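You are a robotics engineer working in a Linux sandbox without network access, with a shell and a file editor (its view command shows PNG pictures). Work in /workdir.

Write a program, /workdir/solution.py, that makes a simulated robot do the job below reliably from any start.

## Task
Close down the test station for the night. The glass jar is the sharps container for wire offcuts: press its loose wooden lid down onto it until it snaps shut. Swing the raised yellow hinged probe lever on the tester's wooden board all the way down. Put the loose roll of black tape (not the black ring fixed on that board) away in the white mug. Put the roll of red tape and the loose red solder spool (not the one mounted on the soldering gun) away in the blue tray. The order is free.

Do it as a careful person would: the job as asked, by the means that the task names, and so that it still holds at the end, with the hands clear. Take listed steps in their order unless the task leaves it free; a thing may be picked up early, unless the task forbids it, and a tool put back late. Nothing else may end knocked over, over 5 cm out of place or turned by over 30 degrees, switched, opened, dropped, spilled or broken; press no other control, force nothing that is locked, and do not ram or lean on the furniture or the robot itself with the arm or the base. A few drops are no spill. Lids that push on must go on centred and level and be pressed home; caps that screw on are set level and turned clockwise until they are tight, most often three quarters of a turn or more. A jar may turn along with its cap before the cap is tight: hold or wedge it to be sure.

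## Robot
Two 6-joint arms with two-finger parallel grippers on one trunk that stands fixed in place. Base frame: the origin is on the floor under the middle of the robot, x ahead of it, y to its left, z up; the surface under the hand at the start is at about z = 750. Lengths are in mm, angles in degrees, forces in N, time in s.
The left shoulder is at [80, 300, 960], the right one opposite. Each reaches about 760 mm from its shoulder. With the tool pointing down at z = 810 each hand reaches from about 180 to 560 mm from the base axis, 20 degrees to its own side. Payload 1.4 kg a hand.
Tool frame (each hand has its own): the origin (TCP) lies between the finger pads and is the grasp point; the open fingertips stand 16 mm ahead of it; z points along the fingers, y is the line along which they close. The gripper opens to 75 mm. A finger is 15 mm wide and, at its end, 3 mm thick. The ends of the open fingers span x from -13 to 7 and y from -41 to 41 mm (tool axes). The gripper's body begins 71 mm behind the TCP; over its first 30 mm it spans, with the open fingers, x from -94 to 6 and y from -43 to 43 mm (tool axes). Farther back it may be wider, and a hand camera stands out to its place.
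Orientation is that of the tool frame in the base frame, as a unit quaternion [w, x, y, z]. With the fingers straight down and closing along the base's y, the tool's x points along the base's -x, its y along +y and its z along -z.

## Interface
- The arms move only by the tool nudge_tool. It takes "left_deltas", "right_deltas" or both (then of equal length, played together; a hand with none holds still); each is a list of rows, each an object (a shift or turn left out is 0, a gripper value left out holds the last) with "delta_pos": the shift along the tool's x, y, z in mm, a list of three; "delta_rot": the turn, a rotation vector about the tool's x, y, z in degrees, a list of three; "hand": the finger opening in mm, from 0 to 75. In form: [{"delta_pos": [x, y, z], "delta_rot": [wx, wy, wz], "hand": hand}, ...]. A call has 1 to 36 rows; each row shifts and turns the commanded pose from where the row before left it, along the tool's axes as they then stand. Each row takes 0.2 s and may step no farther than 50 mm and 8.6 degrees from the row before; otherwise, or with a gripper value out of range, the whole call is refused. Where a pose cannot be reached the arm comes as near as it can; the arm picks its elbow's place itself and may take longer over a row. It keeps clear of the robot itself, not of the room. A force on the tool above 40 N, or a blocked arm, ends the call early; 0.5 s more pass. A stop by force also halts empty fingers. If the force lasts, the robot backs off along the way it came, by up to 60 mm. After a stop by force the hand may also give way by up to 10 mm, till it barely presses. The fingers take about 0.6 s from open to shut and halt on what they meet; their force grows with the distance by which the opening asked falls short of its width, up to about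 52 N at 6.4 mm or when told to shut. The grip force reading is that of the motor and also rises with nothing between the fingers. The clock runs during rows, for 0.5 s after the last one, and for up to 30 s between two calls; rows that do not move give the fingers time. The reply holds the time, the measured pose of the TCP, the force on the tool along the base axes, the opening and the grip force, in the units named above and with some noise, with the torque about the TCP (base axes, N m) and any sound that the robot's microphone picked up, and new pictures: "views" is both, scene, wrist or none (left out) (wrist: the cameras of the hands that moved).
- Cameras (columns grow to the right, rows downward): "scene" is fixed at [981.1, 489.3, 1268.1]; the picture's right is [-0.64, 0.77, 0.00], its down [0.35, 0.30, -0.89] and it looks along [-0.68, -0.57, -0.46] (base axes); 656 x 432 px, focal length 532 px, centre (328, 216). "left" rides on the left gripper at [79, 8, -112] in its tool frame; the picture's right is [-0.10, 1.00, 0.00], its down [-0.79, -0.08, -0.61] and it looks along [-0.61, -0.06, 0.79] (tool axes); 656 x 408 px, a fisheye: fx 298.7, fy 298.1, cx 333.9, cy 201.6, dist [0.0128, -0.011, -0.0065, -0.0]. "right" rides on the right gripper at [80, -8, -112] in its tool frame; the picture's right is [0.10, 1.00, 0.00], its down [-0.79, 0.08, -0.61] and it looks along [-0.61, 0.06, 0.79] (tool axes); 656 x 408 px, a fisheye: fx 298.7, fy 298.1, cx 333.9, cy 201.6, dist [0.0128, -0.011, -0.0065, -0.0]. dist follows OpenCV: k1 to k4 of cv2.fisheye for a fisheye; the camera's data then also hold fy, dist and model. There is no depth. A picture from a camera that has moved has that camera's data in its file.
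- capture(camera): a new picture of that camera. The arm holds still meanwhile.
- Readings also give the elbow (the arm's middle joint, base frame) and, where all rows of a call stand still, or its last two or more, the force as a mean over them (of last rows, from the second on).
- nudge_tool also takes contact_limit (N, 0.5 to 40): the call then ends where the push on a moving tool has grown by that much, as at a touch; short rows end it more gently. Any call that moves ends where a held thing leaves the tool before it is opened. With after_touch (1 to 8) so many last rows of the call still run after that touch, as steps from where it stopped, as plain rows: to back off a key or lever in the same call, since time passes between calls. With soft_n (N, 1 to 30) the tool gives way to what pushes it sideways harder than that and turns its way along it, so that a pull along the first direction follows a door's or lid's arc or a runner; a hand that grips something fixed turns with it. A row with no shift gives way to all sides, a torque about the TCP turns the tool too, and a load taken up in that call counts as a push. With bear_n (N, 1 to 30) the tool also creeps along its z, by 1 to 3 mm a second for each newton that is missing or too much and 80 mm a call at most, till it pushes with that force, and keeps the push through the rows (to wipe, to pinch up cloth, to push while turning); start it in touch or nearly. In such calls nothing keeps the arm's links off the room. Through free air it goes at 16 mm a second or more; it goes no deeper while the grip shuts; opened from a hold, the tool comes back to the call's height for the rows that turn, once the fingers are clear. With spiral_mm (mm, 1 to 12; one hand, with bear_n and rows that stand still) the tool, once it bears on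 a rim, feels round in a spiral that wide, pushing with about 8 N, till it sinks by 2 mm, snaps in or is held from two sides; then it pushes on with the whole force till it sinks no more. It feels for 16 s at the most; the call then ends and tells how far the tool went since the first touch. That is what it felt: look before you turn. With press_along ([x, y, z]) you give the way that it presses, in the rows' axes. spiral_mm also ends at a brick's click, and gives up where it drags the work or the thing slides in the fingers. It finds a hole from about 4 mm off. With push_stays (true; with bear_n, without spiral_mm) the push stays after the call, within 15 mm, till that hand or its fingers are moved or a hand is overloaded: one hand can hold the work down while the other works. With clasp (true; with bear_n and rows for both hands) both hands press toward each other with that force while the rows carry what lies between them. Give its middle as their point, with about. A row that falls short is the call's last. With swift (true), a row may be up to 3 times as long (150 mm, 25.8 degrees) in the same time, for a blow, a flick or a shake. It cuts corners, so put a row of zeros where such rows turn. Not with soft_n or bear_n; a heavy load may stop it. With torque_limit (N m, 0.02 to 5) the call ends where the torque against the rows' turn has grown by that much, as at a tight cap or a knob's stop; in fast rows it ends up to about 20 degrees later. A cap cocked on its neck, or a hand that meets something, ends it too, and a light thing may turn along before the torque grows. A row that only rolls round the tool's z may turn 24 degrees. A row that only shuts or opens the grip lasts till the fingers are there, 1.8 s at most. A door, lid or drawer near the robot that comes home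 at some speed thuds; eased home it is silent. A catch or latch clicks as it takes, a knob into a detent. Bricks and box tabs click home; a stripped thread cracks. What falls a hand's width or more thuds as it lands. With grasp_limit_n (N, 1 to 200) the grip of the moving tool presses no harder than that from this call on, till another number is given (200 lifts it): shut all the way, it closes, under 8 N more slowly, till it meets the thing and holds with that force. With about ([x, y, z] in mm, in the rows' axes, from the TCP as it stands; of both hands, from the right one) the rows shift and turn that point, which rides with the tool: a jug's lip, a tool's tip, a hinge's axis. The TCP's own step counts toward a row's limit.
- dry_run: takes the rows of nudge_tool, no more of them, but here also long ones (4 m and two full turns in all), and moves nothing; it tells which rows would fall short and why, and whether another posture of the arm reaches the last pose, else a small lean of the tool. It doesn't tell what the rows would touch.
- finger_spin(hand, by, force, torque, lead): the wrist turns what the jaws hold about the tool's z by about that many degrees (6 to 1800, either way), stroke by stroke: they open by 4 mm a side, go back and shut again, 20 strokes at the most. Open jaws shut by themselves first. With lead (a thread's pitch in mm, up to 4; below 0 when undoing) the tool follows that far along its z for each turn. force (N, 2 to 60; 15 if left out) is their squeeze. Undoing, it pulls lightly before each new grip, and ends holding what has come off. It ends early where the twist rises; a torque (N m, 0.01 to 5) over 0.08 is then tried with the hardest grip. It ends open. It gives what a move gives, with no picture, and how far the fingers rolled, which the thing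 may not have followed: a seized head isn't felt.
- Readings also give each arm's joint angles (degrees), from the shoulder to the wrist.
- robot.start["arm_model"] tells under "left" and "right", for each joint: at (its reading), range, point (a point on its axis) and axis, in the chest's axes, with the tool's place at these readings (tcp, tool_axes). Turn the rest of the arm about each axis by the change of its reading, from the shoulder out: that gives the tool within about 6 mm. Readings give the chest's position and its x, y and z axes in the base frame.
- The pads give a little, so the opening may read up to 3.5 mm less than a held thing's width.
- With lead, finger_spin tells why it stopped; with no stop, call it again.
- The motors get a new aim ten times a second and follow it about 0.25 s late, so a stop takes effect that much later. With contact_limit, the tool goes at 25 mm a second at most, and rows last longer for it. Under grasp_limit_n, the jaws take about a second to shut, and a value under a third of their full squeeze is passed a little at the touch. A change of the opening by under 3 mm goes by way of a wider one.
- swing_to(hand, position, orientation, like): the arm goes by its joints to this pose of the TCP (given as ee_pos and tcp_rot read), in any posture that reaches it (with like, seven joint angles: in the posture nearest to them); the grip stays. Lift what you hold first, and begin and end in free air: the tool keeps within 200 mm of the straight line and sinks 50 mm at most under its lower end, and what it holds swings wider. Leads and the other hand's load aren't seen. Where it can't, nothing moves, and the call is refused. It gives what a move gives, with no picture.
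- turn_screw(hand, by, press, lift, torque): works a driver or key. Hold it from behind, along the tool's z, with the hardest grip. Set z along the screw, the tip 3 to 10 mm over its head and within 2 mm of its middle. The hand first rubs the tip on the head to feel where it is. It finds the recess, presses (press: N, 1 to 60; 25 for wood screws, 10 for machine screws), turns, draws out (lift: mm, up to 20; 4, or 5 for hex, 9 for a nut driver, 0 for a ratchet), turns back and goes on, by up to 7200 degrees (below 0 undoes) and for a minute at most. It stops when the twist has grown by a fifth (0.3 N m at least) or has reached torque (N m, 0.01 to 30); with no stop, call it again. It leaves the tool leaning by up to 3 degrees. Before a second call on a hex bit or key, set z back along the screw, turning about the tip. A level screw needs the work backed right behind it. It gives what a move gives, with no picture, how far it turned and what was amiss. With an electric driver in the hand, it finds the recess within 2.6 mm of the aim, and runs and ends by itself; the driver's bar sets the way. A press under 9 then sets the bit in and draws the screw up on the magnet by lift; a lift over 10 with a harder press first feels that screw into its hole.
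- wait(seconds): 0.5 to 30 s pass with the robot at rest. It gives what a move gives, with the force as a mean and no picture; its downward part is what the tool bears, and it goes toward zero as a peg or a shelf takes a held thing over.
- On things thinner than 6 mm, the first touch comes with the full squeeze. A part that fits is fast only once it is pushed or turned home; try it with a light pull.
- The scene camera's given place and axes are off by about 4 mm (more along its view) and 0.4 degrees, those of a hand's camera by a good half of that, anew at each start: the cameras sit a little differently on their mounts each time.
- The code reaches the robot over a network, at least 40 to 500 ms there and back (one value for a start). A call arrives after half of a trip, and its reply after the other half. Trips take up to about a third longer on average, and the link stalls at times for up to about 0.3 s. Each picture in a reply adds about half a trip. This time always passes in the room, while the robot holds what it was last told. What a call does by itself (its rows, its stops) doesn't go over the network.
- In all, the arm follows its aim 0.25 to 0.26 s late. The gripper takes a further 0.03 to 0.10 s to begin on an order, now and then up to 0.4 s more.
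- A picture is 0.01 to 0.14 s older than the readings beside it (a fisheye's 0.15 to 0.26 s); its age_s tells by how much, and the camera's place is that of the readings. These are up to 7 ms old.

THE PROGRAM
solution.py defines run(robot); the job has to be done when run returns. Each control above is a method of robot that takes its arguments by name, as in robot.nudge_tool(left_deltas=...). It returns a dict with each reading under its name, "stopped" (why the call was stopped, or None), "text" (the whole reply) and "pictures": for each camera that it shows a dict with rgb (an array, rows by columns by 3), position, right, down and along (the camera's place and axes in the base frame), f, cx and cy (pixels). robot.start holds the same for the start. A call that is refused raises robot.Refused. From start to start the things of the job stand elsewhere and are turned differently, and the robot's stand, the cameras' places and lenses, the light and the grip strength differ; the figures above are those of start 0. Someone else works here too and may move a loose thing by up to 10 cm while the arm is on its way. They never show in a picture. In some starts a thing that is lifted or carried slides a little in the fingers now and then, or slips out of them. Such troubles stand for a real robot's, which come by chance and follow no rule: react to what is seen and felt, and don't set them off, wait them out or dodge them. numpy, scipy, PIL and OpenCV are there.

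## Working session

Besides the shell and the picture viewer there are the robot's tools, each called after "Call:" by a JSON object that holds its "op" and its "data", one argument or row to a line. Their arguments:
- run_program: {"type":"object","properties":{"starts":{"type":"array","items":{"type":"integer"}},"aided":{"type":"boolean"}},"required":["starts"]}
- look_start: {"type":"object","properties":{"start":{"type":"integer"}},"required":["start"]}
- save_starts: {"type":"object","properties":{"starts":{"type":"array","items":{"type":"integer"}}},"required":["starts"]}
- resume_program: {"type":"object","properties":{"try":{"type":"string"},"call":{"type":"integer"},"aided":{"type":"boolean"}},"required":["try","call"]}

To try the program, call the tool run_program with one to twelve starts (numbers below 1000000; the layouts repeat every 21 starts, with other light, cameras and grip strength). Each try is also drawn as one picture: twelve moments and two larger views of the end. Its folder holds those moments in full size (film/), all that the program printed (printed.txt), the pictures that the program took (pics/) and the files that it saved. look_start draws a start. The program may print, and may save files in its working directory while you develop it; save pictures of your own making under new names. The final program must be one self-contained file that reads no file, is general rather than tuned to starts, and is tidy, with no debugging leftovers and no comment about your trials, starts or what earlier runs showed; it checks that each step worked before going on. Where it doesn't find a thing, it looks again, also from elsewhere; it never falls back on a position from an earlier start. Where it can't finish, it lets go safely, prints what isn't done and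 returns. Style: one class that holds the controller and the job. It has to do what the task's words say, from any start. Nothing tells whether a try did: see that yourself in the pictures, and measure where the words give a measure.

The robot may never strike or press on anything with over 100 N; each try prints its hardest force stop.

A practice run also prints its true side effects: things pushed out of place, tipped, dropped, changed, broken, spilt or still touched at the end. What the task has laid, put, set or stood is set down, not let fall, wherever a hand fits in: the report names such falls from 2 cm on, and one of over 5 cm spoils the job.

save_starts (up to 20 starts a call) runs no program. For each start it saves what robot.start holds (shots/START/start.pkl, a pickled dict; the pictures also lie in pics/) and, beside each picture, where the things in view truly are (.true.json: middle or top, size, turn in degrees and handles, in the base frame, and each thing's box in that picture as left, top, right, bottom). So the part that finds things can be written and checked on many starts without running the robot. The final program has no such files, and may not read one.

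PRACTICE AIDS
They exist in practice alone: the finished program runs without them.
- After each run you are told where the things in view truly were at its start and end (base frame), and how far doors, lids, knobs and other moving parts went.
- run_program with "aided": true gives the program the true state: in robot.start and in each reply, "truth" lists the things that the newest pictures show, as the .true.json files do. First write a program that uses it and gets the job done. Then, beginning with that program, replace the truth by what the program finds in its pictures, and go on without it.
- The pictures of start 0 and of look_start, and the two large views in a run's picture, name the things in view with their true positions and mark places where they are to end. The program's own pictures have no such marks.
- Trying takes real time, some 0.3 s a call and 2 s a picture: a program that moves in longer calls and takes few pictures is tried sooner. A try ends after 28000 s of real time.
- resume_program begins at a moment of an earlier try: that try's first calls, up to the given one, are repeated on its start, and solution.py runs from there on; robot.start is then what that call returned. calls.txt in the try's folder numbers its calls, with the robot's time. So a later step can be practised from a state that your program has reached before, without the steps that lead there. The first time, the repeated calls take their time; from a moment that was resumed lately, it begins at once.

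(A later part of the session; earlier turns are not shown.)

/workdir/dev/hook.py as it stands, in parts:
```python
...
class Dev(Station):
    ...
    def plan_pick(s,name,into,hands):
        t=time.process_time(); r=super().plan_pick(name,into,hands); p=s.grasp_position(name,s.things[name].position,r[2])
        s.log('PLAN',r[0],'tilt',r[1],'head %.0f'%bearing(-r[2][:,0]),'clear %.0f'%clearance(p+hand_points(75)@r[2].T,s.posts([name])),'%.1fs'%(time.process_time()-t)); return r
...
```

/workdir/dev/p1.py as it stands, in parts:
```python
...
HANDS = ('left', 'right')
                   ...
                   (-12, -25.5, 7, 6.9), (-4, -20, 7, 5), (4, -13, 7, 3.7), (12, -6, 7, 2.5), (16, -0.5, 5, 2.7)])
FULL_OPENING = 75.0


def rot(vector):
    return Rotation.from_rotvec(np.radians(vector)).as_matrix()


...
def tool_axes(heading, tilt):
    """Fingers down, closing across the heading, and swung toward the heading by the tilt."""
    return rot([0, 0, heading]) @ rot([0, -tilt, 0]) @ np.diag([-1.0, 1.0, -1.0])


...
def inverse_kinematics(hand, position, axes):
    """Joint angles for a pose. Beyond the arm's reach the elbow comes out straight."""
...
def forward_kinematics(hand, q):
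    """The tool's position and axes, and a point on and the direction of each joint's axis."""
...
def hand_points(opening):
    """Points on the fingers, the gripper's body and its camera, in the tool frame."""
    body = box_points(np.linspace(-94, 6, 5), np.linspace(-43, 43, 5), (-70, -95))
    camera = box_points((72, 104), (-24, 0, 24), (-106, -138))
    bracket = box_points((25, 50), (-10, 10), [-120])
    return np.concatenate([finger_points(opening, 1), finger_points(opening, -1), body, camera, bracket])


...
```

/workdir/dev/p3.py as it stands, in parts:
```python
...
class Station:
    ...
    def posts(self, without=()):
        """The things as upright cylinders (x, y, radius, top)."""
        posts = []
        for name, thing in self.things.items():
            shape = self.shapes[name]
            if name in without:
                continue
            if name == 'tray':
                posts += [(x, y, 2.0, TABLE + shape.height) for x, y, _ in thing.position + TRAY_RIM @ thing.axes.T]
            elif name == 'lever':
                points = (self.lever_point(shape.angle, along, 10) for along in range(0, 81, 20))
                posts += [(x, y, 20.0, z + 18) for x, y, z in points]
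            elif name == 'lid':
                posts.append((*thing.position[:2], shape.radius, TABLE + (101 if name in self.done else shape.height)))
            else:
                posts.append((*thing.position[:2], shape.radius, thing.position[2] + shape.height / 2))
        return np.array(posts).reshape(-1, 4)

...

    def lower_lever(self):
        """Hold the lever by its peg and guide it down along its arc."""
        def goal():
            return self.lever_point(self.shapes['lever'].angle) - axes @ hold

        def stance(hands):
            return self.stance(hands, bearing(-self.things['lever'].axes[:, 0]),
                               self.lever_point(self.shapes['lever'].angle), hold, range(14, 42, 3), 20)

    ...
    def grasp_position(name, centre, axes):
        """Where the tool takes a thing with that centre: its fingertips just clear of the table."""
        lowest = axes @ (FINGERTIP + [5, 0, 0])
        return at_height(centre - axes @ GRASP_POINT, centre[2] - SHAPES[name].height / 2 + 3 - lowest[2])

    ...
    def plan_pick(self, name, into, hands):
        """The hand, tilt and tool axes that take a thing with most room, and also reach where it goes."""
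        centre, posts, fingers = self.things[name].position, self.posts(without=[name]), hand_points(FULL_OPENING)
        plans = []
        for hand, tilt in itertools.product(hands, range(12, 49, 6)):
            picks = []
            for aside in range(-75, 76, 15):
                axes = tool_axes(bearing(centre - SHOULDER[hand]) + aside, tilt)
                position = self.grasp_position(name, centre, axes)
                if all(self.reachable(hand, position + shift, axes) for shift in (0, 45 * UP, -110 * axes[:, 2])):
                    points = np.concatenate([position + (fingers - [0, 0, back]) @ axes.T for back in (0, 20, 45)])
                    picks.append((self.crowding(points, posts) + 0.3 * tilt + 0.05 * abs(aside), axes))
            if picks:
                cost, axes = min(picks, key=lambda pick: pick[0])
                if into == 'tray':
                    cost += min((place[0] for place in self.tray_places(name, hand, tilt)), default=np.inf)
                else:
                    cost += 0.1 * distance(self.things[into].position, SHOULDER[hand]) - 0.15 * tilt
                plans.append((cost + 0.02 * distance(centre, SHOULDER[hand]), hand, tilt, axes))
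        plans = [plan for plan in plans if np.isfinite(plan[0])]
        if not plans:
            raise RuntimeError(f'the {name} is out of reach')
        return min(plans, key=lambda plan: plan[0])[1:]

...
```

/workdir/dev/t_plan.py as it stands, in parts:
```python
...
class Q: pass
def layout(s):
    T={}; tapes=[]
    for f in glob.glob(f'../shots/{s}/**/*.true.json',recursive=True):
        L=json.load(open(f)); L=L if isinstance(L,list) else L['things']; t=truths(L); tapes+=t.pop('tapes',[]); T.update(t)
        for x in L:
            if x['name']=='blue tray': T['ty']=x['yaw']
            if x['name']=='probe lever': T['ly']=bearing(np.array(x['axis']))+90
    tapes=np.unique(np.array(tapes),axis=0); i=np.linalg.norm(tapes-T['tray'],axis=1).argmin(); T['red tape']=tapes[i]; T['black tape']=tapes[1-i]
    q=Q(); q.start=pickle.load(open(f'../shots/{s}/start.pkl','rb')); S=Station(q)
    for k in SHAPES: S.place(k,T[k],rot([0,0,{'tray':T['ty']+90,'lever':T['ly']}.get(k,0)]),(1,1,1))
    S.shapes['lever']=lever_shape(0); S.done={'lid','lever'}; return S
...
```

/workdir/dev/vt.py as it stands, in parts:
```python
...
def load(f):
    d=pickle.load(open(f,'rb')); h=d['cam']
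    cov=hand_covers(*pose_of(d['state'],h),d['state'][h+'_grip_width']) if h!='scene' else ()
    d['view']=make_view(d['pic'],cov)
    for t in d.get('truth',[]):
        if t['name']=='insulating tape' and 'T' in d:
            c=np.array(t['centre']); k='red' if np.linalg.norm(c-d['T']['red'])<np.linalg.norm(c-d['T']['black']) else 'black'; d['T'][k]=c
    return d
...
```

```bash
cd /workdir; head -c 2500 runs/018_start24/log.txt; echo; echo; python3 - <<'E'
import re
for l in open('runs/018_start24/log.txt').readlines()[1:]:
    print(l[:330].rstrip()) if l.startswith('right -50 36') else None
E
```

```text
{'stopped': None, 'text': "right hand would fall short: row 5, 6, 7, 8, 9, 10, 11, 12, 13, 14, 15, 16, 17, 18, 19, 20, 21, 22 (row 5: the arm would meet the robot's body; short by 10.0 mm and 0.0 degrees; no clear posture reaches the last pose from here)", 'right hand would fall short': "row 5, 6, 7, 8, 9, 10, 11, 12, 13, 14, 15, 16, 17, 18, 19, 20, 21, 22 (row 5: the arm would meet the robot's body; short by 10.0 mm and 0.0 degrees; no clear posture reaches the last pose from here)"} 0.46251392364501953
right -50 36 0 760 right hand would fall short: row 5, 6, 7, 8, 9, 10, 11, 12, 13, 14, 15, 16, 17, 18, 19, 20, 21, 22 (row 5: the arm would meet the robot's body; short by 10.0 mm and 0.0 degrees; no clear posture reaches the last pose from here)
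right -50 36 0 800 right hand would fall short: row 5, 6, 7, 8, 9, 10, 11, 12, 13, 14, 15, 16, 17, 18, 19, 20, 21, 22 (row 5: the arm would meet the robot's body; short by 10.0 mm and 0.0 degrees; no clear posture reaches the last pose from here)
right -50 36 0 840 right hand would fall short: row 18, 19, 20, 21, 22 (row 18: the arm would meet the robot's body; short by 5.0 mm and 0.0 degrees; no clear posture reaches the last pose from here)
right -50 36 0 880 every row is in reach
right -50 36 0 930 every row is in reach
right -50 36 0 990 every row is in reach
right -50 18 0 760 right hand would fall short: row 7, 8, 9, 10, 11, 12, 13, 14, 15, 16, 17, 18, 19, 20, 21, 22 (row 7: the arm would meet the robot's body; short by 11.0 mm and 0.0 degrees; no clear posture reaches the last pose from here)
right -50 18 0 800 right hand would fall short: row 18, 19, 20, 21, 22 (row 18: the arm would meet the robot's body; short by 10.0 mm and 0.0 degrees; no clear posture reaches the last pose from here)
right -50 18 0 840 right hand would fall short: row 19, 20, 21, 22 (row 19: the arm would meet the robot's body; short by 7.0 mm and 0.0 degrees; no clear posture reaches the last pose from here)
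right -50 18 0 880 every row is in reach
right -50 18 0 930 every row is in reach
right -50 18 0 990 every row is in reach
right -50 24 45 760 right hand would fall short: row 10, 11, 12, 13, 14, 15, 16, 17, 18, 19, 20, 21, 22 (row 10: the arm would meet the robot's body; short by 5.0 mm and 0.0 degrees; no clear posture reaches the last pose from here)
right -50 24 45 800 right hand would fall short: row 14, 15, 16, 17, 18, 19, 20, 21, 22 (row 14: the arm would meet the robot's body; short by 12.0 mm and 0.0 degrees; no clear po

right -50 36 0 760 right hand would fall short: row 5, 6, 7, 8, 9, 10, 11, 12, 13, 14, 15, 16, 17, 18, 19, 20, 21, 22 (row 5: the arm would meet the robot's body; short by 10.0 mm and 0.0 degrees; no clear posture reaches the last pose from here)
right -50 36 0 800 right hand would fall short: row 5, 6, 7, 8, 9, 10, 11, 12, 13, 14, 15, 16, 17, 18, 19, 20, 21, 22 (row 5: the arm would meet the robot's body; short by 10.0 mm and 0.0 degrees; no clear posture reaches the last pose from here)
right -50 36 0 840 right hand would fall short: row 18, 19, 20, 21, 22 (row 18: the arm would meet the robot's body; short by 5.0 mm and 0.0 degrees; no clear posture reaches the last pose from here)
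right -50 36 0 880 every row is in reach
right -50 36 0 930 every row is in reach
right -50 36 0 990 every row is in reach
```

```bash
cd /workdir; python3 - <<'E'
import re,sys
sys.path.insert(0,'dev')
exec(open('dev/p1.py').read())
np.set_printoptions(precision=0,suppress=True,linewidth=170)
for l in open('runs/018_start24/log.txt').readlines()[1:]:
    w=l.split(); hand,y,tilt,head,z=w[0],*map(float,w[1:5])
    m=re.search(r'\(row (\d+): ([^;]*); short by ([\d.]+)',l)
    if not m: continue
    r=int(m[1]); x=330-10*(r-3)+float(m[3])
    ax=tool_axes(head,tilt); p=np.array([x,y,z])
    cam=p+ax@[80,-8,-112]; q=inverse_kinematics(hand,p,ax); _,_,pts,_=forward_kinematics(hand,q)
    print(y,tilt,head,z,'row',r,m[2][:22],'x',x,'cam',cam,'wrist',pts[4],'knuckle',pts[3],'q',q)
E
```

```text
-50.0 36.0 0.0 760.0 row 5 the arm would meet the x 320.0 cam [189. -58. 804.] wrist [258. -50. 920.] knuckle [239. -74. 988.] q [ 52.  28. 131.  -3. -27.  46.]
-50.0 36.0 0.0 800.0 row 5 the arm would meet the x 320.0 cam [189. -58. 844.] wrist [258. -50. 960.] knuckle [ 239.  -74. 1028.] q [ 52.  20. 129.   7. -27.  46.]
-50.0 36.0 0.0 840.0 row 18 the arm would meet the x 185.0 cam [ 54. -58. 884.] wrist [ 123.  -50. 1000.] knuckle [ 120.  -62. 1073.] q [ 76.   5. 135.  30. -35.  73.]
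-50.0 18.0 0.0 760.0 row 7 the arm would meet the x 301.0 cam [190. -58. 842.] wrist [291. -50. 932.] knuckle [ 281.  -62. 1004.] q [ 47.  30. 121.  17. -13.  46.]
-50.0 18.0 0.0 800.0 row 18 the arm would meet the x 190.0 cam [ 79. -58. 882.] wrist [180. -50. 972.] knuckle [ 176.  -59. 1045.] q [ 64.  14. 133.  25. -16.  63.]
-50.0 18.0 0.0 840.0 row 19 the arm would meet the x 177.0 cam [ 66. -58. 922.] wrist [ 167.  -50. 1012.] knuckle [ 164.  -59. 1085.] q [ 67.   7. 130.  36. -16.  66.]
-50.0 24.0 45.0 760.0 row 10 the arm would meet the x 265.0 cam [ 187. -140.  830.] wrist [246. -69. 930.] knuckle [227. -93. 997.] q [ 51.  23. 136.  -3.  -3.   6.]
-50.0 24.0 45.0 800.0 row 14 the arm would meet the x 232.0 cam [ 154. -140.  870.] wrist [213. -69. 970.] knuckle [ 196.  -94. 1038.] q [ 57.  11. 138.   7.  -5.  11.]
-50.0 24.0 45.0 840.0 row 16 the arm would meet the x 210.0 cam [ 132. -140.  910.] wrist [ 191.  -69. 1010.] knuckle [ 176.  -95. 1078.] q [ 60.   2. 137.  18.  -6.  14.]
-180.0 36.0 0.0 760.0 row 5 the arm would meet the x 320.0 cam [ 189. -188.  804.] wrist [ 258. -180.  920.] knuckle [ 224. -200.  983.] q [ 31.  16. 154. -22. -18.  26.]
-180.0 36.0 0.0 800.0 row 5 the arm would meet the x 320.0 cam [ 189. -188.  844.] wrist [ 258. -180.  960.] knuckle [ 224. -200. 1023.] q [ 31.   4. 152.  -8. -18.  26.]
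-180.0 36.0 0.0 840.0 row 14 the arm would meet the x 233.0 cam [ 102. -188.  884.] wrist [ 171. -180. 1000.] knuckle [ 149. -204. 1067.] q [ 47. -22. 159.  17. -26.  41.]
-180.0 18.0 0.0 760.0 row 7 the arm would meet the x 301.0 cam [ 190. -188.  842.] wrist [ 291. -180.  932.] knuckle [ 273. -189. 1003.] q [ 27.  17. 142.   4.  -8.  26.]
-180.0 18.0 0.0 800.0 row 17 the arm would meet the x 202.0 cam [  91. -188.  882.] wrist [ 192. -180.  972.] knuckle [ 180. -192. 1044.] q [ 42.  -8. 157.  18. -12.  41.]
-180.0 18.0 0.0 840.0 row 19 the arm would meet the x 177.0 cam [  66. -188.  922.] wrist [ 167. -180. 1012.] knuckle [ 157. -192. 1084.] q [ 48. -21. 154.  35. -13.  47.]
-180.0 24.0 45.0 760.0 row 10 the arm would meet the x 265.0 cam [ 187. -270.  830.] wrist [ 246. -199.  930.] knuckle [ 220. -213.  998.] q [ 28.   9. 156.  -9.   7. -15.]
-180.0 24.0 45.0 800.0 row 14 the arm would meet the x 231.0 cam [ 153. -270.  870.] wrist [ 212. -199.  970.] knuckle [ 187. -216. 1038.] q [ 34.  -9. 159.   6.   5. -10.]
-180.0 24.0 45.0 840.0 row 16 the arm would meet the x 212.0 cam [ 134. -270.  910.] wrist [ 193. -199. 1010.] knuckle [ 169. -217. 1078.] q [ 37. -23. 156.  22.   3.  -7.]
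-180.0 24.0 45.0 880.0 row 14 the arm would meet the x 227.0 cam [ 149. -270.  950.] wrist [ 208. -199. 1050.] knuckle [ 183. -216. 1118.] q [ 34. -24. 147.  33.   4. -10.]
-180.0 24.0 45.0 930.0 row 16 the arm would meet the x 207.0 cam [ 129. -270. 1000.] wrist [ 188. -199. 1100.] knuckle [ 164. -218. 1167.] q [ 38. -32. 139.  49.   3.  -6.]
60.0 36.0 0.0 760.0 row 5 the arm would meet the x 321.0 cam [190.  52. 804.] wrist [259.  60. 920.] knuckle [247.  39. 990.] q [ 61.  42. 103.  16. -31.  56.]
60.0 36.0 0.0 800.0 row 5 the arm would meet the x 321.0 cam [190.  52. 844.] wrist [259.  60. 960.] knuckle [ 247.   39. 1030.] q [ 61.  37. 101.  23. -31.  56.]
60.0 36.0 0.0 840.0 row 18 the arm would meet the x 185.0 cam [ 54.  52. 884.] wrist [ 123.   60. 1000.] knuckle [ 121.   51. 1074.] q [ 80.  26. 107.  40. -35.  78.]
60.0 18.0 0.0 760.0 row 1 joint 4 at its end (1  x 379.0 cam [268.  52. 842.] wrist [369.  60. 932.] knuckle [ 359.   48. 1004.] q [ 49.  54.  76.  38. -14.  48.]
60.0 18.0 0.0 800.0 row 1 joint 4 at its end (1  x 379.0 cam [268.  52. 882.] wrist [369.  60. 972.] knuckle [ 359.   48. 1044.] q [ 49.  50.  74.  44. -14.  48.]
60.0 18.0 0.0 840.0 row 1 joint 4 at its end (1  x 379.0 cam [268.  52. 922.] wrist [ 369.   60. 1012.] knuckle [ 359.   48. 1084.] q [ 49.  47.  69.  52. -14.  48.]
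60.0 18.0 0.0 880.0 row 1 joint 4 at its end (1  x 379.0 cam [268.  52. 962.] wrist [ 369.   60. 1052.] knuckle [ 359.   48. 1124.] q [ 49.  45.  63.  59. -14.  48.]
60.0 18.0 0.0 930.0 row 1 joint 4 at its end (1  x 379.0 cam [ 268.   52. 1012.] wrist [ 369.   60. 1102.] knuckle [ 359.   48. 1174.] q [ 49.  46.  51.  71. -14.  48.]
60.0 18.0 0.0 990.0 row 1 joint 4 at its end (1  x 379.0 cam [ 268.   52. 1072.] wrist [ 368.   59. 1161.] knuckle [ 359.   47. 1233.] q [ 49.  58.  14.  96. -14.  48.]
60.0 24.0 45.0 760.0 row 10 the arm would meet the x 265.0 cam [187. -30. 830.] wrist [246.  41. 930.] knuckle [232.  15. 998.] q [ 61.  36. 111.   9.  -7.  15.]
60.0 24.0 45.0 800.0 row 14 the arm would meet the x 232.0 cam [154. -30. 870.] wrist [213.  41. 970.] knuckle [ 201.   15. 1038.] q [ 66.  28. 113.  16.  -8.  19.]
60.0 24.0 45.0 840.0 row 16 the arm would meet the x 210.0 cam [132. -30. 910.] wrist [ 191.   41. 1010.] knuckle [ 181.   15. 1078.] q [ 69.  22. 112.  24. -10.  22.]
```

```bash
cd /workdir/dev; python3 - <<'E'
import re
s=open('p1.py').read()
s=s.replace("FULL_OPENING = 75.0\n","FULL_OPENING = 75.0\n# The robot's own crossbar and shoulders, as upright cylinders (x, y, radius, top).\nTRUNK = [(-9837.0, 0.0, 10000.0, 862.0), (60.0, 300.0, 60.0, 1010.0), (60.0, -300.0, 60.0, 1010.0)]\n")
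open('p1.py','w').write(s)
s=open('p3.py').read()
s=s.replace('''        """The things as upright cylinders (x, y, radius, top)."""
        posts = []
''','''        """The trunk and the things as upright cylinders (x, y, radius, top)."""
        posts = list(TRUNK)
''').replace("return np.array(posts).reshape(-1, 4)","return np.array(posts)")
s=s.replace("for back in (0, 20, 45)])","for back in (0, 20, 45, 80)])")
open('p3.py','w').write(s)
s=open('t_plan.py').read()
s=s.replace("    q=Q(); q.start","    T.setdefault('lid',T['jar']+[0,0,52])\n    q=Q(); q.start")
open('t_plan.py','w').write(s)
E
cat replay.py; export OMP_NUM_THREADS=1; (python3 t_plan.py 0 > /tmp/a0 2>&1 &  python3 t_plan.py 1 > /tmp/a1 2>&1; wait); sort -n /tmp/a0 /tmp/a1
```

```text
"""replay recorded pictures through the filter; compare with truth"""
import sys,pickle,glob,time,numpy as np
exec(''.join(open(f'/workdir/dev/p{i}.py').read() for i in (1,2,3)))
np.set_printoptions(precision=1,suppress=True,linewidth=190)
def truths(L,S=None):
    T={}
    for t in L:
        n=t['name']; c=np.array(t['centre'],float)
        if n=='insulating tape': T.setdefault('tapes',[]).append(c)
        elif n=='probe lever': T['lever']=np.array(t['pivot']); T['angle']=t['now']
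        elif n=='lid': T[n]=c
        elif n=='mug': T[n]=c-19*direction(t['yaw'])+[0,0,.5]
        elif n=='blue tray': T['tray']=c
        elif n=='solder spool': T['spool']=c
    return T
def terr(name,p,T):
    c=T.get('tapes',[]) if 'tape' in name else [T[name]] if name in T else []
    return min((p-x for x in c),key=np.linalg.norm) if c else None
class Fake:
    def capture(s,camera): return {'pictures':{camera:s.d['pic']}}
def replay(files,show=True):
    R=Fake(); S=None
    for f in files:
        d=R.d=pickle.load(open(f,'rb'))
        if S is None: R.start=d['state']; S=Station(R)
        S.state=d['state']; S.held=d.get('held') and SimpleNamespace(**d['held'])
        if S.held: S.things.pop(S.held.name,None)
        T=truths(d['truth']); t=time.process_time()
        if 'angle' in T: S.shapes['lever']=lever_shape(T['angle'])
        before={k:v.position.copy() for k,v in S.things.items()}
        seen=S.look(d['cam']); out=[]
        for k,v in seen.items():
            e=terr(k,S.things[k].position,T); jump=k in before and np.linalg.norm(before[k]-S.things[k].position)
            out.append(f"{k[:5]}:{v.score:.2f}/{v.seen:.1f}"+('' if e is None else '(%.0f,%.0f,%.0f)'%tuple(e))+(f'J{jump:.0f}' if jump>8 else '')+(f' s{slope(v.axes[:,2]):.0f}@{bearing(v.axes[:,2]):.0f}' if k=='lid' else ''))
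        if show: print(f.split('snap_')[1][:-4],*out,flush=True)
    return S
if __name__=='__main__':
    fs=sorted(glob.glob('/workdir/runs/'+sys.argv[1]+'/snap*.pkl')); a,b=(int(x) for x in sys.argv[2:4])
    S=replay(fs[a:b]); print(S.estimate[:15]); print({h:np.array(m)[:,:3].std(0) for h,m in S.mounts.items() if m},{h:np.array(m)[:,:3].mean(0) for h,m in S.mounts.items() if m})
                                                                       ~~~~~~^^^
                                                                       ~~~~~~^^^
                       ~^^^^^^^
                       ~^^^^^^^
    T.setdefault('lid',T['jar']+[0,0,52])
    T.setdefault('lid',T['jar']+[0,0,52])
    for s in range(int(sys.argv[1]),21,2): print(s,' | '.join(plan_all(layout(s))),flush=True)
    for s in range(int(sys.argv[1]),21,2): print(s,' | '.join(plan_all(layout(s))),flush=True)
  File "/workdir/dev/t_plan.py", line 13, in layout
  File "/workdir/dev/t_plan.py", line 13, in layout
  File "/workdir/dev/t_plan.py", line 32, in <module>
  File "/workdir/dev/t_plan.py", line 32, in <module>
KeyError: 'jar'
KeyError: 'jar'
Traceback (most recent call last):
Traceback (most recent call last):
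```

```bash
cd /workdir/dev; python3 - <<'E'
s=open('replay.py').read()
s=s.replace("        elif n=='lid': T[n]=c\n","        elif n=='lid': T[n]=c\n        elif n=='glass storage jar': T['jar']=c\n")
open('replay.py','w').write(s)
s=open('t_plan.py').read()
s=s.replace("    T.setdefault('lid',T['jar']+[0,0,52])\n","    if 'jar' in T: T['lid']=T['jar']+[0,0,47]\n")
open('t_plan.py','w').write(s)
E
export OMP_NUM_THREADS=1; (python3 t_plan.py 0 > /tmp/a0 2>&1 &  python3 t_plan.py 1 > /tmp/a1 2>&1; wait); sort -n /tmp/a0 /tmp/a1
```

```text
0 red r t12 a0 c32 ->[44.  0.] c18 | spo l t12 a0 c18 ->[-44.  -0.] c21 | bla l t24 a0 c38 ->t54
1 red l t18 a-15 c19 ->[44. -0.] c18 | spo l t12 a30 c22 ->[-44.   0.] c21 | bla l t18 a-30 c29 ->t42
2 red r t24 a15 c13 ->[44. -0.] c17 | spo l t12 a30 c26 ->[-44.   0.] c21 | bla l t18 a-30 c19 ->t40
3 red r t36 a15 c12 ->[44.  0.] c16 | spo r t12 a15 c52 ->[-44.  -0.] c21 | bla l t18 a-0 c33 ->t18
4 red r t12 a0 c27 ->[44. -0.] c17 | spo l t30 a0 c29 ->[-44.   0.] c20 | bla l t42 a-60 c47 ->t42
5 red l t18 a0 c17 ->[-44.  -0.] c17 | spo l t24 a15 c19 ->[44. -0.] c15 | bla l t36 a-45 c38 ->t36
6 red l t36 a-15 c17 ->[44.  0.] c16 | spo l t30 a-45 c18 ->[-44.  -0.] c20 | bla l t18 a-30 c28 ->t42
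7 red l t12 a-75 c18 ->[44. -0.] c17 | spo l t12 a0 c21 ->[-44.   0.] c21 | bla l t24 a-45 c26 ->t40
8 red l t12 a75 c23 ->[-44.  -0.] c18 | spo l t12 a0 c19 ->[44. -0.] c21 | bla l t18 a-30 c20 ->t38
9 red l t48 a45 c17 ->[ 44. -13.] c13 | spo l t12 a15 c18 ->[-44.   0.] c21 | bla l t24 a-15 c24 ->t48
10 red l t30 a0 c18 ->[-44.  -0.] c17 | spo l t30 a-45 c22 ->[44.  0.] c17 | bla l t18 a-30 c32 ->t36
11 red l t36 a-15 c18 ->[44.  0.] c15 | spo l t24 a-45 c24 ->[-44.  -0.] c20 | bla l t30 a-30 c30 ->t38
12 red l t18 a-0 c21 ->[44.  0.] c18 | spo l t24 a-60 c23 ->[-44.  -0.] c21 | bla l t36 a-45 c34 ->t40
13 red l t36 a-30 c15 ->[44. -0.] c16 | spo l t12 a-15 c18 ->[-44.   0.] c22 | bla l t42 a-30 c42 ->t42
14 red r t12 a-0 c21 ->[44.  0.] c17 | spo l t12 a15 c19 ->[-44.  -0.] c21 | bla l t18 a-15 c21 ->t38
15 red l t24 a0 c20 ->[-44.  -0.] c17 | spo l t24 a0 c42 ->[44.  0.] c19 | bla l t24 a0 c45 ->t44
16 red l t12 a75 c33 ->[44.  0.] c19 | spo l t12 a15 c28 ->[-44.  -0.] c23 | bla l t18 a0 c22 ->t44
17 red l t30 a0 c17 ->[44.  0.] c15 | spo l t18 a-45 c18 ->[-44.  -0.] c21 | bla l t24 a-15 c25 ->t50
18 red l t30 a-0 c21 ->[-44.  -0.] c18 | spo l t12 a15 c35 ->[44.  0.] c20 | bla l t18 a-15 c26 ->t42
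19 red r t12 a0 c36 ->[44.  0.] c17 | spo l t12 a15 c29 ->[-44.  -0.] c21 | bla l t12 a15 c51 ->t36
20 red l t30 a-0 c19 ->[-44.  -0.] c16 | spo l t18 a30 c16 ->[44.  0.] c21 | bla l t18 a-15 c31 ->t38
```

```bash
cd /workdir/dev; cat > t_clut.py <<'E'
from t_plan import *
MINE=('insulating tape','lid','glass storage jar','mug','blue tray','solder spool','probe lever')
def others(s):
    O={}
    for k in range(s,78,21):
      for f in glob.glob(f'../shots/{k}/**/*.true.json',recursive=True):
        L=json.load(open(f)); L=L if isinstance(L,list) else L['things']
        for x in L:
            if x['name'] not in MINE and 'size' in x: O[x['name'],round(x['centre'][0],-1),round(x['centre'][1],-1)]=x
    return list(O.values())
def boxd(P,x):
    R=rot([0,0,x.get('yaw',0)]); d=np.abs((P-np.array(x['centre']))@R)-np.array(x['size'])/2
    return (np.linalg.norm(np.maximum(d,0),axis=1)+np.minimum(d.max(1),0)).min()
if __name__=='__main__':
  print([(x['name'],x['centre'],x['size'],x.get('yaw')) for x in others(0)])
  for s in range(21):
    S=layout(s); O=others(s); out=[]
    for name,into in (('red tape','tray'),('spool','tray'),('black tape','mug')):
        h,t,ax=S.plan_pick(name,into,HANDS); c=S.things[name].position; p=S.grasp_position(name,c,ax)
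        d,n=min((boxd(p+hand_points(75)@ax.T,x),x['name']) for x in O)
        out.append(f"{name[:3]} {c[:2]} {n[:12]} {d:.0f}")
    print(s,' | '.join(out),flush=True)
E
OMP_NUM_THREADS=1 python3 t_clut.py
```

```text
[('kitchen scale', [262.0, -283.0, 759.0], [170.0, 220.0, 18.0], -135.0), ('led tester plug', [552.0, -495.0, 787.0], [34.0, 36.0, 43.0], -135.0), ('fume fan plug', [481.0, -566.0, 787.0], [34.0, 36.0, 43.0], -135.0), ('short wire', [539.0, -72.0, 756.0], [48.0, 1.0, 1.0], -135.0), ('soldering gun plug', [490.0, 90.0, 665.0], [34.0, 36.0, 43.0], -135.0), ('soldering gun', [735.0, 303.0, 766.0], [185.0, 170.0, 32.0], -133.0), ('long-nose pliers', [758.0, 199.0, 755.0], [129.0, 42.0, 13.0], -162.0), ('short wire', [526.0, -59.0, 756.0], [48.0, 1.0, 1.0], -135.0)]
0 red [405.  11.] short wire 94 | spo [506.  86.] soldering gu 69 | bla [590. 133.] soldering gu 81
1 red [372.  49.] soldering gu 87 | spo [453.  99.] soldering gu 67 | bla [571. 159.] long-nose pl 60
2 red [385.  19.] kitchen scal 92 | spo [445. 103.] soldering gu 67 | bla [586. 193.] soldering gu 110
3 red [326. -52.] kitchen scal 90 | spo [293.  89.] soldering gu 124 | bla [337. 179.] long-nose pl 53
4 red [415.  13.] short wire 88 | spo [525.  92.] soldering gu 70 | bla [625. 160.] soldering gu 114
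5 red [386.  48.] soldering gu 81 | spo [468. 110.] soldering gu 70 | bla [538. 165.] soldering gu 74
6 red [433.  54.] short wire 86 | spo [511. 117.] soldering gu 76 | bla [588. 203.] soldering gu 82
7 red [381.  22.] soldering gu 119 | spo [445. 127.] soldering gu 68 | bla [591. 165.] soldering gu 103
8 red [378.  47.] soldering gu 110 | spo [492. 110.] soldering gu 73 | bla [566. 178.] soldering gu 91
9 red [455.  10.] short wire 75 | spo [495.  71.] short wire 88 | bla [581. 111.] short wire 122
10 red [407.  30.] soldering gu 81 | spo [477.  83.] soldering gu 72 | bla [545. 165.] soldering gu 77
11 red [392.  21.] soldering gu 93 | spo [459.  86.] soldering gu 73 | bla [564. 152.] soldering gu 87
12 red [416.  77.] soldering gu 87 | spo [513. 123.] soldering gu 71 | bla [610. 211.] soldering gu 96
13 red [383.  13.] soldering gu 106 | spo [429. 109.] soldering gu 68 | bla [561. 159.] soldering gu 86
14 red [395.  54.] soldering gu 101 | spo [460. 106.] soldering gu 67 | bla [535. 146.] soldering gu 80
15 red [433.   4.] soldering gu 80 | spo [523. 112.] soldering gu 67 | bla [617. 172.] soldering gu 39
16 red [368.  52.] soldering gu 115 | spo [448. 118.] soldering gu 67 | bla [547. 132.] soldering gu 89
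17 red [436.  -5.] short wire 114 | spo [499.  54.] short wire 102 | bla [595. 130.] short wire 145
18 red [402.  30.] soldering gu 83 | spo [450. 123.] soldering gu 68 | bla [560. 164.] long-nose pl 72
19 red [368.  44.] soldering gu 119 | spo [447. 119.] soldering gu 68 | bla [566. 177.] soldering gu 108
20 red [412.  37.] soldering gu 76 | spo [490. 103.] soldering gu 69 | bla [537. 170.] soldering gu 99
```

```bash
cd /workdir; sed -n '/===== red tape/,$p' runs/017_start27/log.txt | cut -c1-210 | head -90
```

```text
[100] ===== red tape
[100] PLAN left tilt 36 head -49 clear 18 1.7s
[103] wrapped/put_in_tray/pick/grip l 1 aim [300. 330. 980.] err [-10.4  -5.7   2.9] w 75.0
[106] pick/travel/rest/cross r 12 aim [ 300. -330.  980.] err [3.5 0.1 2.8] w 35.8
[110] put_in_tray/pick/travel/cross l 14 aim [371.2 115.2 875.1] err [-0.4  0.9 -3.3] w 75.0
[110] LOOK 14 left red t:0.66(-6,-2,0) black:0.64(-4,-2,0) spool:0.69(-6,-1,-0) mug:0.61(-3,-3,0) lid:0.56(-5,-5,0) s0@57 tray:0.66(-6,-3,-0) lever:0.41(-6,-6,-0)
[113] pick/close_in/settle l 7 aim [408.9  72.8 802.2] err [-3.9  2.6 -4.1] w 75.0
[114] pick/close_in/settle l 1 aim [408.9  72.8 802.2] err [-0.2  0.6 -0.6] w 75.0
[114] LOOK 15 left red t:0.61(-1,-5,0) black:0.45(1,-5,0) spool:0.67(-1,-4,-0) mug:0.60(2,-6,1) tray:0.50(-2,-5,-0) lever:0.44(-3,-9,-0)
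[116] pick/close_in/settle l 1 aim [413.5  70.4 802.2] err [ 0.3 -1.1  0.5] w 75.0
[116] LOOK 16 left red t:0.62(-1,-5,0) black:0.50(1,-5,0) spool:0.69(-1,-4,-0) mug:0.59(2,-6,1) tray:0.51(-3,-5,-0) lever:0.41(-3,-9,-1)
[118] wrapped/put_in_tray/pick l 6 aim [429.3  52.7 769.9] err [-0.9  0.6 -0.5] w 75.0
[120] wrapped/put_in_tray/pick/grip l 1 aim [429.3  52.7 769.9] err [-0.2 -0.4 -0.3] w 60.4
[121] wrapped/put_in_tray/pick l 3 aim [429.3  52.7 789.9] err [ 1.4 -0.4  3. ] w 60.4
[124] wrapped/put_in_tray/carry l 11 aim [ 412.8 -104.4  815.6] err [0.5 0.1 1.5] w 60.4
[124] LOOK 17 left mug:0.33(2,-7,1) lid:0.60(-0,-8,-0) s2@58 tray:0.70(-2,-6,0) HELD [ 0.5  0.4 10.4] lean 0
[126] wrapped/put_in_tray/settle l 1 aim [ 411.5 -106.   805.8] err [ 1.6 -0.9  2.6] w 60.4
[128] wrapped/put_in_tray/set_down l 7 aim [ 411.5 -106.   769.8] err [ 2.3 -1.3  5.6] w 60.4
[130] wrapped/put_in_tray/set_down/release/grip l 1 aim [ 411.5 -106.   769.8] err [ 2.2 -1.3  5.6] w 72.4
[132] wrapped/put_in_tray l 10 aim [369.2 -57.1 900.8] err [ 3.6 -1.   5.2] w 72.4
[132] LOOK 18 left red t:0.75(-3,-7,0) spool:0.38(-0,-5,-0) mug:0.55(2,-7,1) lid:0.57(-0,-7,-0) s2@127 tray:0.79(-2,-6,0) lever:0.44(-3,-9,-1)
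[132] ===== spool
[132] PLAN left tilt 30 head -68 clear 19 0.7s
[136] wrapped/put_in_tray/pick/grip l 1 aim [369.2 -57.1 900.8] err [ 4.2 -0.4  5.3] w 72.4
[139] put_in_tray/pick/travel/cross l 13 aim [484.6 175.9 882.5] err [-0.5 -1.5  0.1] w 72.4
[139] LOOK 19 left red t:0.75(-2,-7,0) black:0.63(2,-7,0) spool:0.69(-0,-5,-0) mug:0.61(2,-7,1) lid:0.71(-0,-7,-0) s1@42 tray:0.66(-2,-6,0)
[142] pick/close_in/settle l 7 aim [501.9 134.  804.6] err [-3.   0.3 -2.6] w 72.4
[143] pick/close_in/settle l 1 aim [501.9 134.  804.6] err [1.3 1.  1.2] w 72.4
[143] PLACE spool [511.4 111.7 763.5] -> [586.4 127.6 764. ] (100, 100, 1.0)
[143] LOOK 20 left black:0.64(2,-7,0) spool:0.60(3,-8,-0) tray:0.60(-2,-6,0) lever:0.45(-2,-10,-1)
[143] TROUBLE spool RuntimeError('the spool has been moved')
[143] ===== recovery
[145] wrapped/recover/grip l 1 aim [501.9 134.  804.6] err [1.4 1.4 0.3] w 72.4
[147] wrapped/recover l 6 aim [492.3 157.1 872.9] err [-0.1 -0.4  1.1] w 72.4
[147] ===== spool
[147] PLAN left tilt 36 head -78 clear 21 0.4s
[148] wrapped/put_in_tray/pick/grip l 1 aim [492.3 157.1 872.9] err [-0.  -0.4  1. ] w 72.4
[151] put_in_tray/pick/travel/cross l 8 aim [569.6 208.1 875.2] err [ 2.5 -0.3  4.5] w 72.4
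[151] LOOK 21 left red t:0.53(-2,-7,0) black:0.64(3,-7,0) spool:0.67(3,-8,0) mug:0.53(3,-7,1) lid:0.40(1,-8,-0) s2@113 tray:0.64(-1,-6,0)
[154] pick/close_in/settle l 7 aim [580.3 156.6 802.5] err [-2.6  0.2 -0.9] w 72.4
[154] pick/close_in/settle l 1 aim [580.3 156.6 802.5] err [ 0.1  0.7 -0.5] w 72.4
[154] LOOK 22 left black:0.59(3,-7,0) spool:0.60(3,-8,-0) mug:0.40(3,-7,1) tray:0.62(-1,-6,0) lever:0.35(-2,-10,-0)
[157] wrapped/put_in_tray/pick l 6 aim [585.4 133.5 770. ] err [ 1.2 -1.4  0.5] w 72.4
[159] wrapped/put_in_tray/pick/grip l 1 aim [585.4 133.5 770. ] err [ 2.5 -1.8  1.2] w 52.2
[160] wrapped/put_in_tray/pick l 3 aim [585.4 133.5 790. ] err [ 0.9 -1.5 -1.6] w 52.2
[165] wrapped/put_in_tray/carry l 19 aim [347.9 -47.1 815.6] err [ 1.4 -2.5  4.3] w 52.2
[165] LOOK 23 left mug:0.54(3,-8,1) lid:0.63(1,-8,-1) s2@110 tray:0.64(-1,-6,0) HELD [ 2.  -0.5  7.1] lean 1
[167] wrapped/put_in_tray/settle l 1 aim [350.7 -48.  808.8] err [-2.   0.7 -2.8] w 52.2
[169] wrapped/put_in_tray/set_down l 7 aim [350.7 -48.  772.8] err [ 0.9 -2.3  2. ] w 52.2
[170] wrapped/put_in_tray/set_down/release/grip l 1 aim [350.7 -48.  772.8] err [ 0.1 -3.1  2.4] w 64.2
[173] wrapped/put_in_tray l 10 aim [309.3   1.7 903.8] err [ 4.7 -6.   9.8] w 64.2
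[173] LOOK 24 left red t:0.67(-1,-8,0) spool:0.74(1,-6,-0) mug:0.59(3,-8,1) lid:0.78(2,-8,-1) s1@100 tray:0.73(-1,-6,0) lever:0.37(-2,-10,-1)
[173] ===== black tape
[173] PLAN left tilt 18 head -41 clear 28 0.1s
[175] wrapped/put_in_mug/pick/grip l 1 aim [309.3   1.7 903.8] err [ 3.3 -4.6  8.6] w 75.0
[179] put_in_mug/pick/travel/cross l 15 aim [559.9 223.9 893.7] err [ 4.1 -2.4  8.5] w 75.0
[179] LOOK 25 left red t:0.75(-1,-8,0) black:0.65(4,-7,0) spool:0.80(1,-6,-1) mug:0.66(4,-8,1) lid:0.49(2,-8,-1) s2@85 tray:0.70(-1,-6,0)
[182] pick/close_in/settle l 7 aim [581.  205.8 808.1] err [2.4 1.2 0.3] w 75.0
[183] pick/close_in/settle l 1 aim [581.  205.8 808.1] err [ 2.2 -0.5  0.9] w 75.0
[184] pick/close_in/settle l 1 aim [581.  205.8 808.1] err [ 2.1 -0.5  1.3] w 75.0
[185] pick/close_in/settle l 1 aim [581.  205.8 808.1] err [0.1 1.2 0.1] w 75.0
[185] LOOK 26 left red t:0.56(-1,-8,0) black:0.63(4,-7,0) spool:0.35(1,-6,-1) lid:0.69(2,-8,-1) s1@63 tray:0.57(-1,-6,0)
[188] wrapped/put_in_mug/pick l 6 aim [590.4 197.6 770. ] err [-1.4 -0.1  1.2] w 75.0
[189] wrapped/put_in_mug/pick/grip l 1 aim [590.4 197.6 770. ] err [ 0.5 -0.9  1.6] w 60.0
[190] wrapped/put_in_mug/pick l 3 aim [590.4 197.6 790. ] err [-0.3 -0.1 -0.6] w 60.0
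[195] wrapped/put_in_mug/carry l 17 aim [646.2  60.9 894.1] err [-0.7 -0.7  7.5] w 60.0
[195] LOOK 27 left mug:0.54(4,-8,1) lever:0.45(-1,-10,-1) HELD [ 2.2  0.4 11.6] lean 26
[197] wrapped/put_in_mug/settle l 2 aim [646.5  60.4 880.1] err [ 0.3 -1.2  5.8] w 60.0
[198] wrapped/put_in_mug/settle l 1 aim [646.5  60.4 880.1] err [-0.6  2.1 -2.9] w 60.0
[199] wrapped/put_in_mug/settle l 1 aim [646.5  60.4 880.1] err [-0.8 -1.4 -1.7] w 60.0
[200] wrapped/put_in_mug/settle l 1 aim [646.5  60.4 880.1] err [ 0.6 -0.4  0.9] w 60.0
[200] LOOK 28 left mug:0.43(4,-8,1) HELD [ 1.3  0.6 11.7] lean 26
[203] wrapped/put_in_mug/settle l 2 aim [645.7  60.6 874.1] err [-0.4 -1.1  1.6] w 60.0
[204] wrapped/put_in_mug l 3 aim [645.7  60.6 864.1] err [ 0.1 -0.4  2.4] w 60.0
[205] wrapped/put_in_mug/release/grip l 1 aim [645.7  60.6 864.1] err [ 0.8 -0.5  2.2] w 72.0
[208] wrapped/put_in_mug l 9 aim [587.9  84.2 953.9] err [ 0.9 -0.7  2.5] w 72.0
[208] LOOK 29 left mug:0.57(3,-8,1) lever:0.60(-1,-10,-1)
[208] ===== inspection
[210] wrapped/inspect/look_out/grip r 1 aim [ 300. -330.  980.] err [ 6.7 -4.7  2.7] w 74.8
[214] look_out/travel/rest/cross l 16 aim [300. 330. 980.] err [ 2.3 -0.3  1.7] w 72.0
[216] inspect/look_out/travel/cross r 8 aim [ 350. -190. 1040.] err [-0.3 -0.4 -0.4] w 74.8
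[216] LOOK 30 right red t:0.65(-1,-7,0) spool:0.76(-0,-6,-1) mug:0.40(3,-8,1) lid:0.64(1,-8,-1) s1@-173 tray:0.72(-1,-6,0) lever:0.54(-2,-10,-0)
[219] wrapped/inspect/look_out/grip l 1 aim [300. 330. 980.] err [1.6 0.5 1.6] w 75.0
[221] look_out/travel/rest/cross r 8 aim [ 300. -330.  980.] err [1.5 0.4 3.1] w 74.8
[224] inspect/look_out/travel/cross l 8 aim [ 350.  190. 1040.] err [ 0.1 -0.6  0. ] w 75.0
[224] LOOK 31 left red t:0.76(-1,-8,0) spool:0.78(0,-6,-1) mug:0.60(3,-9,1) lid:0.61(2,-8,-1) s1@97 tray:0.72(-1,-6,0) lever:0.36(-2,-11,-0)
[224] ===== rest
[227] wrapped/rest/cross l 8 aim [300. 330. 980.] err [1.2 1.2 3.1] w 75.0
[227] ===== rest
```

```bash
cd /workdir; for s in 21 27 30; do echo "--- $s"; sed -n '/===== lever/,/===== red tape/p' runs/017_start$s/log.txt | cut -c1-200 | sed 's/wrapped\///; s/lower_lever/LL/'; done
```

```text
--- 21
[55] ===== lever
[58] LL/grip r 1 aim [505.9 -78.5 943.6] err [0.8 0.2 3.7] w 42.5
[62] LL/travel/cross r 15 aim [ 494.1 -209.1  933.7] err [1.3 1.  3.8] w 42.5
[62] LOOK 8 right mug:0.54(-1,0,0) lid:0.70(-4,-3,1) s1@-78 lever:0.56(-7,-0,-0)
[64] LL r 4 aim [ 559.9 -277.7  925.7] err [-0.2 -0.7 -2.7] w 42.5
[66] LL/close_in/settle r 3 aim [ 567.8 -285.5  889.4] err [ 1.4 -0.9  2.8] w 42.5
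[66] LL/close_in/settle r 1 aim [ 567.8 -285.5  889.4] err [1.1 1.4 2.5] w 42.5
[67] LL/close_in/settle r 1 aim [ 567.8 -285.5  889.4] err [-0.3 -0.3 -2.7] w 42.5
[67] LOOK 9 right lever:0.54(-9,-1,-0)
[70] LL/settle r 4 aim [ 571.9 -293.6  858.8] err [ 0.   0.3 -0.1] w 42.5
[73] LL/grip r 1 aim [ 571.9 -293.6  858.8] err [-0.8 -0.  -3.6] w 18.2
[74] LL r 20 aim [ 560.6 -282.7  864.2] err [0. 0. 0.] w 11.8 stopped in row 4 (right hand): the held thing left the tool; the commanded pose is now the measured one
[74] TROUBLE lever RuntimeError('stopped in row 4 (right hand): the held thing left the tool; the commanded pose is now the measured one')
[74] ===== recovery
[76] recover/grip r 1 aim [ 560.6 -282.7  864.2] err [0.1 0.1 0.4] w 37.0
[78] recover r 6 aim [ 550.5 -272.7  937.2] err [ 3.4 -0.4 -0.5] w 37.0
[78] ===== lever
[80] LL/grip r 1 aim [ 550.5 -272.7  937.2] err [ 3.4 -0.9 -0.9] w 42.0
[82] LL/travel/cross r 6 aim [ 488.1 -209.6  933.6] err [ 2.4  0.1 -4.4] w 42.0
[82] LEVER 10 90 true 86.0
[82] LOOK 11 right mug:0.53(-2,-1,0) lid:0.67(-5,-3,1) s0@-56 tray:0.38(-6,-1,-0) lever:0.57(-9,-1,-0)
[85] LL r 4 aim [ 552.8 -274.3  927.5] err [ 3.1 -1.5 -2.5] w 42.0
[86] LL/close_in/settle r 3 aim [ 560.6 -282.2  891.2] err [ 1.9 -2.5 -5.4] w 42.0
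[87] LL/close_in/settle r 1 aim [ 560.6 -282.2  891.2] err [ 1.1  0.8 -0.7] w 42.0
[87] LOOK 12 right lever:0.49(-9,-1,-0)
[90] LL/settle r 4 aim [ 567.1 -288.7  860.6] err [ 1.2 -0.5  1.2] w 42.0
[93] LL/grip r 1 aim [ 567.1 -288.7  860.6] err [ 0.2 -1.8 -1.4] w 11.8
[97] LL r 19 aim [ 500.6 -220.6  793.8] err [ 5.6 -2.9  5.9] w 11.8
[98] LL r 1 aim [ 500.6 -220.6  793.8] err [ 5.5 -3.6  4.7] w 11.5
[99] LL/grip r 1 aim [ 500.6 -220.6  793.8] err [12.   1.7  5.8] w 35.5
[102] LL r 10 aim [ 488.8 -208.6  933.6] err [-0.6  1.3  0.8] w 35.5
[102] LEVER 13 0 true -0.0
[102] ===== red tape
--- 27
[68] ===== lever
[71] LL/grip r 1 aim [494.6 -16.6 941.2] err [-0.4  1.2  3.3] w 42.2
[75] LL/travel/cross r 17 aim [ 492.6 -141.8  933.5] err [-0.8  1.6  1.3] w 42.2
[75] LOOK 11 right mug:0.46(-4,-1,0) lid:0.71(-8,-4,2) s1@-65 lever:0.60(-7,-4,-0)
[78] LL r 4 aim [ 556.8 -208.6  924.5] err [ 4.1 -0.9  5. ] w 42.2
[80] LL/close_in/settle r 3 aim [ 566.  -217.8  888.8] err [ -0.9  -1.3 -12.5] w 42.2
[81] LL/close_in/settle r 1 aim [ 566.  -217.8  888.8] err [-0.9  0.8  5.2] w 42.2
[82] LL/close_in/settle r 1 aim [ 566.  -217.8  888.8] err [-0.8  0.  -3.7] w 42.2
[83] LL/close_in/settle r 1 aim [ 566.  -217.8  888.8] err [1.6 1.  6.4] w 42.2
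[83] LOOK 12 right lever:0.60(-9,-3,-1)
[86] LL/settle r 4 aim [ 572.  -225.3  858.7] err [ 1.5 -1.3  4. ] w 42.2
[87] LL/settle r 1 aim [ 572.  -225.3  858.7] err [-1.1  0.4 -1.6] w 42.2
[90] LL/grip r 1 aim [ 572.  -225.3  858.7] err [-3.5  0.7 -4.4] w 11.8
[95] LL r 20 aim [ 499.9 -153.4  793.7] err [ 2.8 -4.8  8. ] w 11.9
[96] LL r 1 aim [ 499.9 -153.4  793.7] err [ 1.6 -4.1  2.7] w 11.8 heard: thud
[97] LL/grip r 1 aim [ 499.9 -153.4  793.7] err [ -5.5 -11.4   3.3] w 35.5
[100] LL r 10 aim [ 488.  -141.5  933.5] err [ 1.3 -0.3  1.4] w 35.8
[100] LEVER 13 0 true -0.0
[100] ===== red tape
--- 30
[54] ===== lever
[56] LL/grip r 1 aim [511.9 -73.5 943.3] err [ 0.4 -0.7  2.2] w 42.6
[60] LL/travel/cross r 15 aim [ 499.7 -204.6  933.8] err [2.7 1.3 1.5] w 42.6
[60] LOOK 8 right mug:0.48(2,3,0) lid:0.68(4,2,1) s1@15 lever:0.59(1,5,-0)
[64] LL r 4 aim [ 565.4 -270.5  924.7] err [ 0.9 -1.   1.4] w 42.6
[65] LL/close_in/settle r 3 aim [ 574.7 -279.6  889. ] err [ 2.8 -0.6  4.6] w 42.6
[66] LL/close_in/settle r 1 aim [ 574.7 -279.6  889. ] err [0.6 0.3 1.3] w 42.6
[66] LOOK 9 right lever:0.61(2,4,-0)
[70] LL/settle r 5 aim [ 582.9 -288.   858.9] err [-0.1  0.5 -0.8] w 42.6
[73] LL/grip r 1 aim [ 582.9 -288.   858.9] err [-0.7  0.3 -4.3] w 19.1
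[75] LL r 20 aim [ 555.7 -261.3  864.1] err [0. 0. 0.] w 11.9 stopped in row 7 (right hand): the held thing left the tool; the commanded pose is now the measured one
[75] TROUBLE lever RuntimeError('stopped in row 7 (right hand): the held thing left the tool; the commanded pose is now the measured one')
[75] ===== recovery
[76] recover/grip r 1 aim [ 555.7 -261.3  864.1] err [-0.4  0.7  0.4] w 36.6
[78] recover r 6 aim [ 543.  -249.9  936.1] err [ 1.3  0.6 -4.1] w 36.6
[78] ===== lever
[79] LL/grip r 1 aim [ 543.  -249.9  936.1] err [ 1.4  0.7 -3.9] w 41.6
[81] LL/travel/cross r 5 aim [ 498.5 -204.6  933.7] err [ 1.7  0.3 -3.9] w 41.6
[81] LEVER 10 70 true 69.7
[81] LOOK 11 right mug:0.45(3,2,0) lid:0.68(5,2,1) s2@-1 lever:0.54(2,4,-0)
[85] LL r 3 aim [ 547.4 -252.7  929.9] err [ 1.9 -1.3 -3.4] w 41.6
[86] LL/close_in/settle r 3 aim [ 553.9 -259.2  893. ] err [ 2.5  0.9 -0.7] w 41.6
[87] LL/close_in/settle r 1 aim [ 553.9 -259.2  893. ] err [-1.3  0.5 -5. ] w 41.6
[88] LL/close_in/settle r 1 aim [ 553.9 -259.2  893. ] err [ 0.9 -0.2  2.7] w 41.6
[88] LOOK 12 right lever:0.54(3,3,-0)
[92] LL/settle r 5 aim [ 560.1 -265.5  862. ] err [-0.3  0.2 -0.4] w 41.6
[94] LL/grip r 1 aim [ 560.1 -265.5  862. ] err [ 0.2 -0.2 -6.3] w 11.9
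[98] LL r 15 aim [ 511.3 -218.3  794. ] err [ 18.2 -13.3  28.6] w 11.6
[100] LL r 1 aim [ 511.3 -218.3  794. ] err [10.8 -6.3  3.6] w 9.9 heard: thud
[101] LL/grip r 1 aim [ 511.3 -218.3  794. ] err [18.3  0.8  4.6] w 36.0
[104] LL r 10 aim [ 499.2 -206.6  933.8] err [ 0.1 -1.2 -2.9] w 36.0
[104] LEVER 13 0 true -0.0
[104] ===== red tape
```

```bash
cd /workdir; python3 - <<'E'
import pickle,glob,cv2,numpy as np
ims=[]
for s,n in ((21,None),(27,None),(30,None),(24,None)):
    fs=[f for f in sorted(glob.glob(f'runs/017_start{s}/snap*.pkl')) if pickle.load(open(f,'rb'))['tag']=='lever']
    d=pickle.load(open(fs[1],'rb')); ims.append(d['pic']['rgb'][:408,128:528])
    if s==21: print([t for t in d['truth'] if 'lever' in t['name']])
cv2.imwrite('dev/z.png',np.vstack([np.hstack(ims[:2]),np.hstack(ims[2:])])[:,:,::-1])
E
```

```text
[{'name': 'probe lever', 'centre': [570.0, -281.0, 823.0], 'handles': [[581.0, -293.0, 853.0]], 'moves': 'turns', 'axis': [0.71, 0.71, 0.0], 'pivot': [565.0, -276.0, 778.0], 'now': 95.0, 'shut_open': [0.0, 95.0]}]
```

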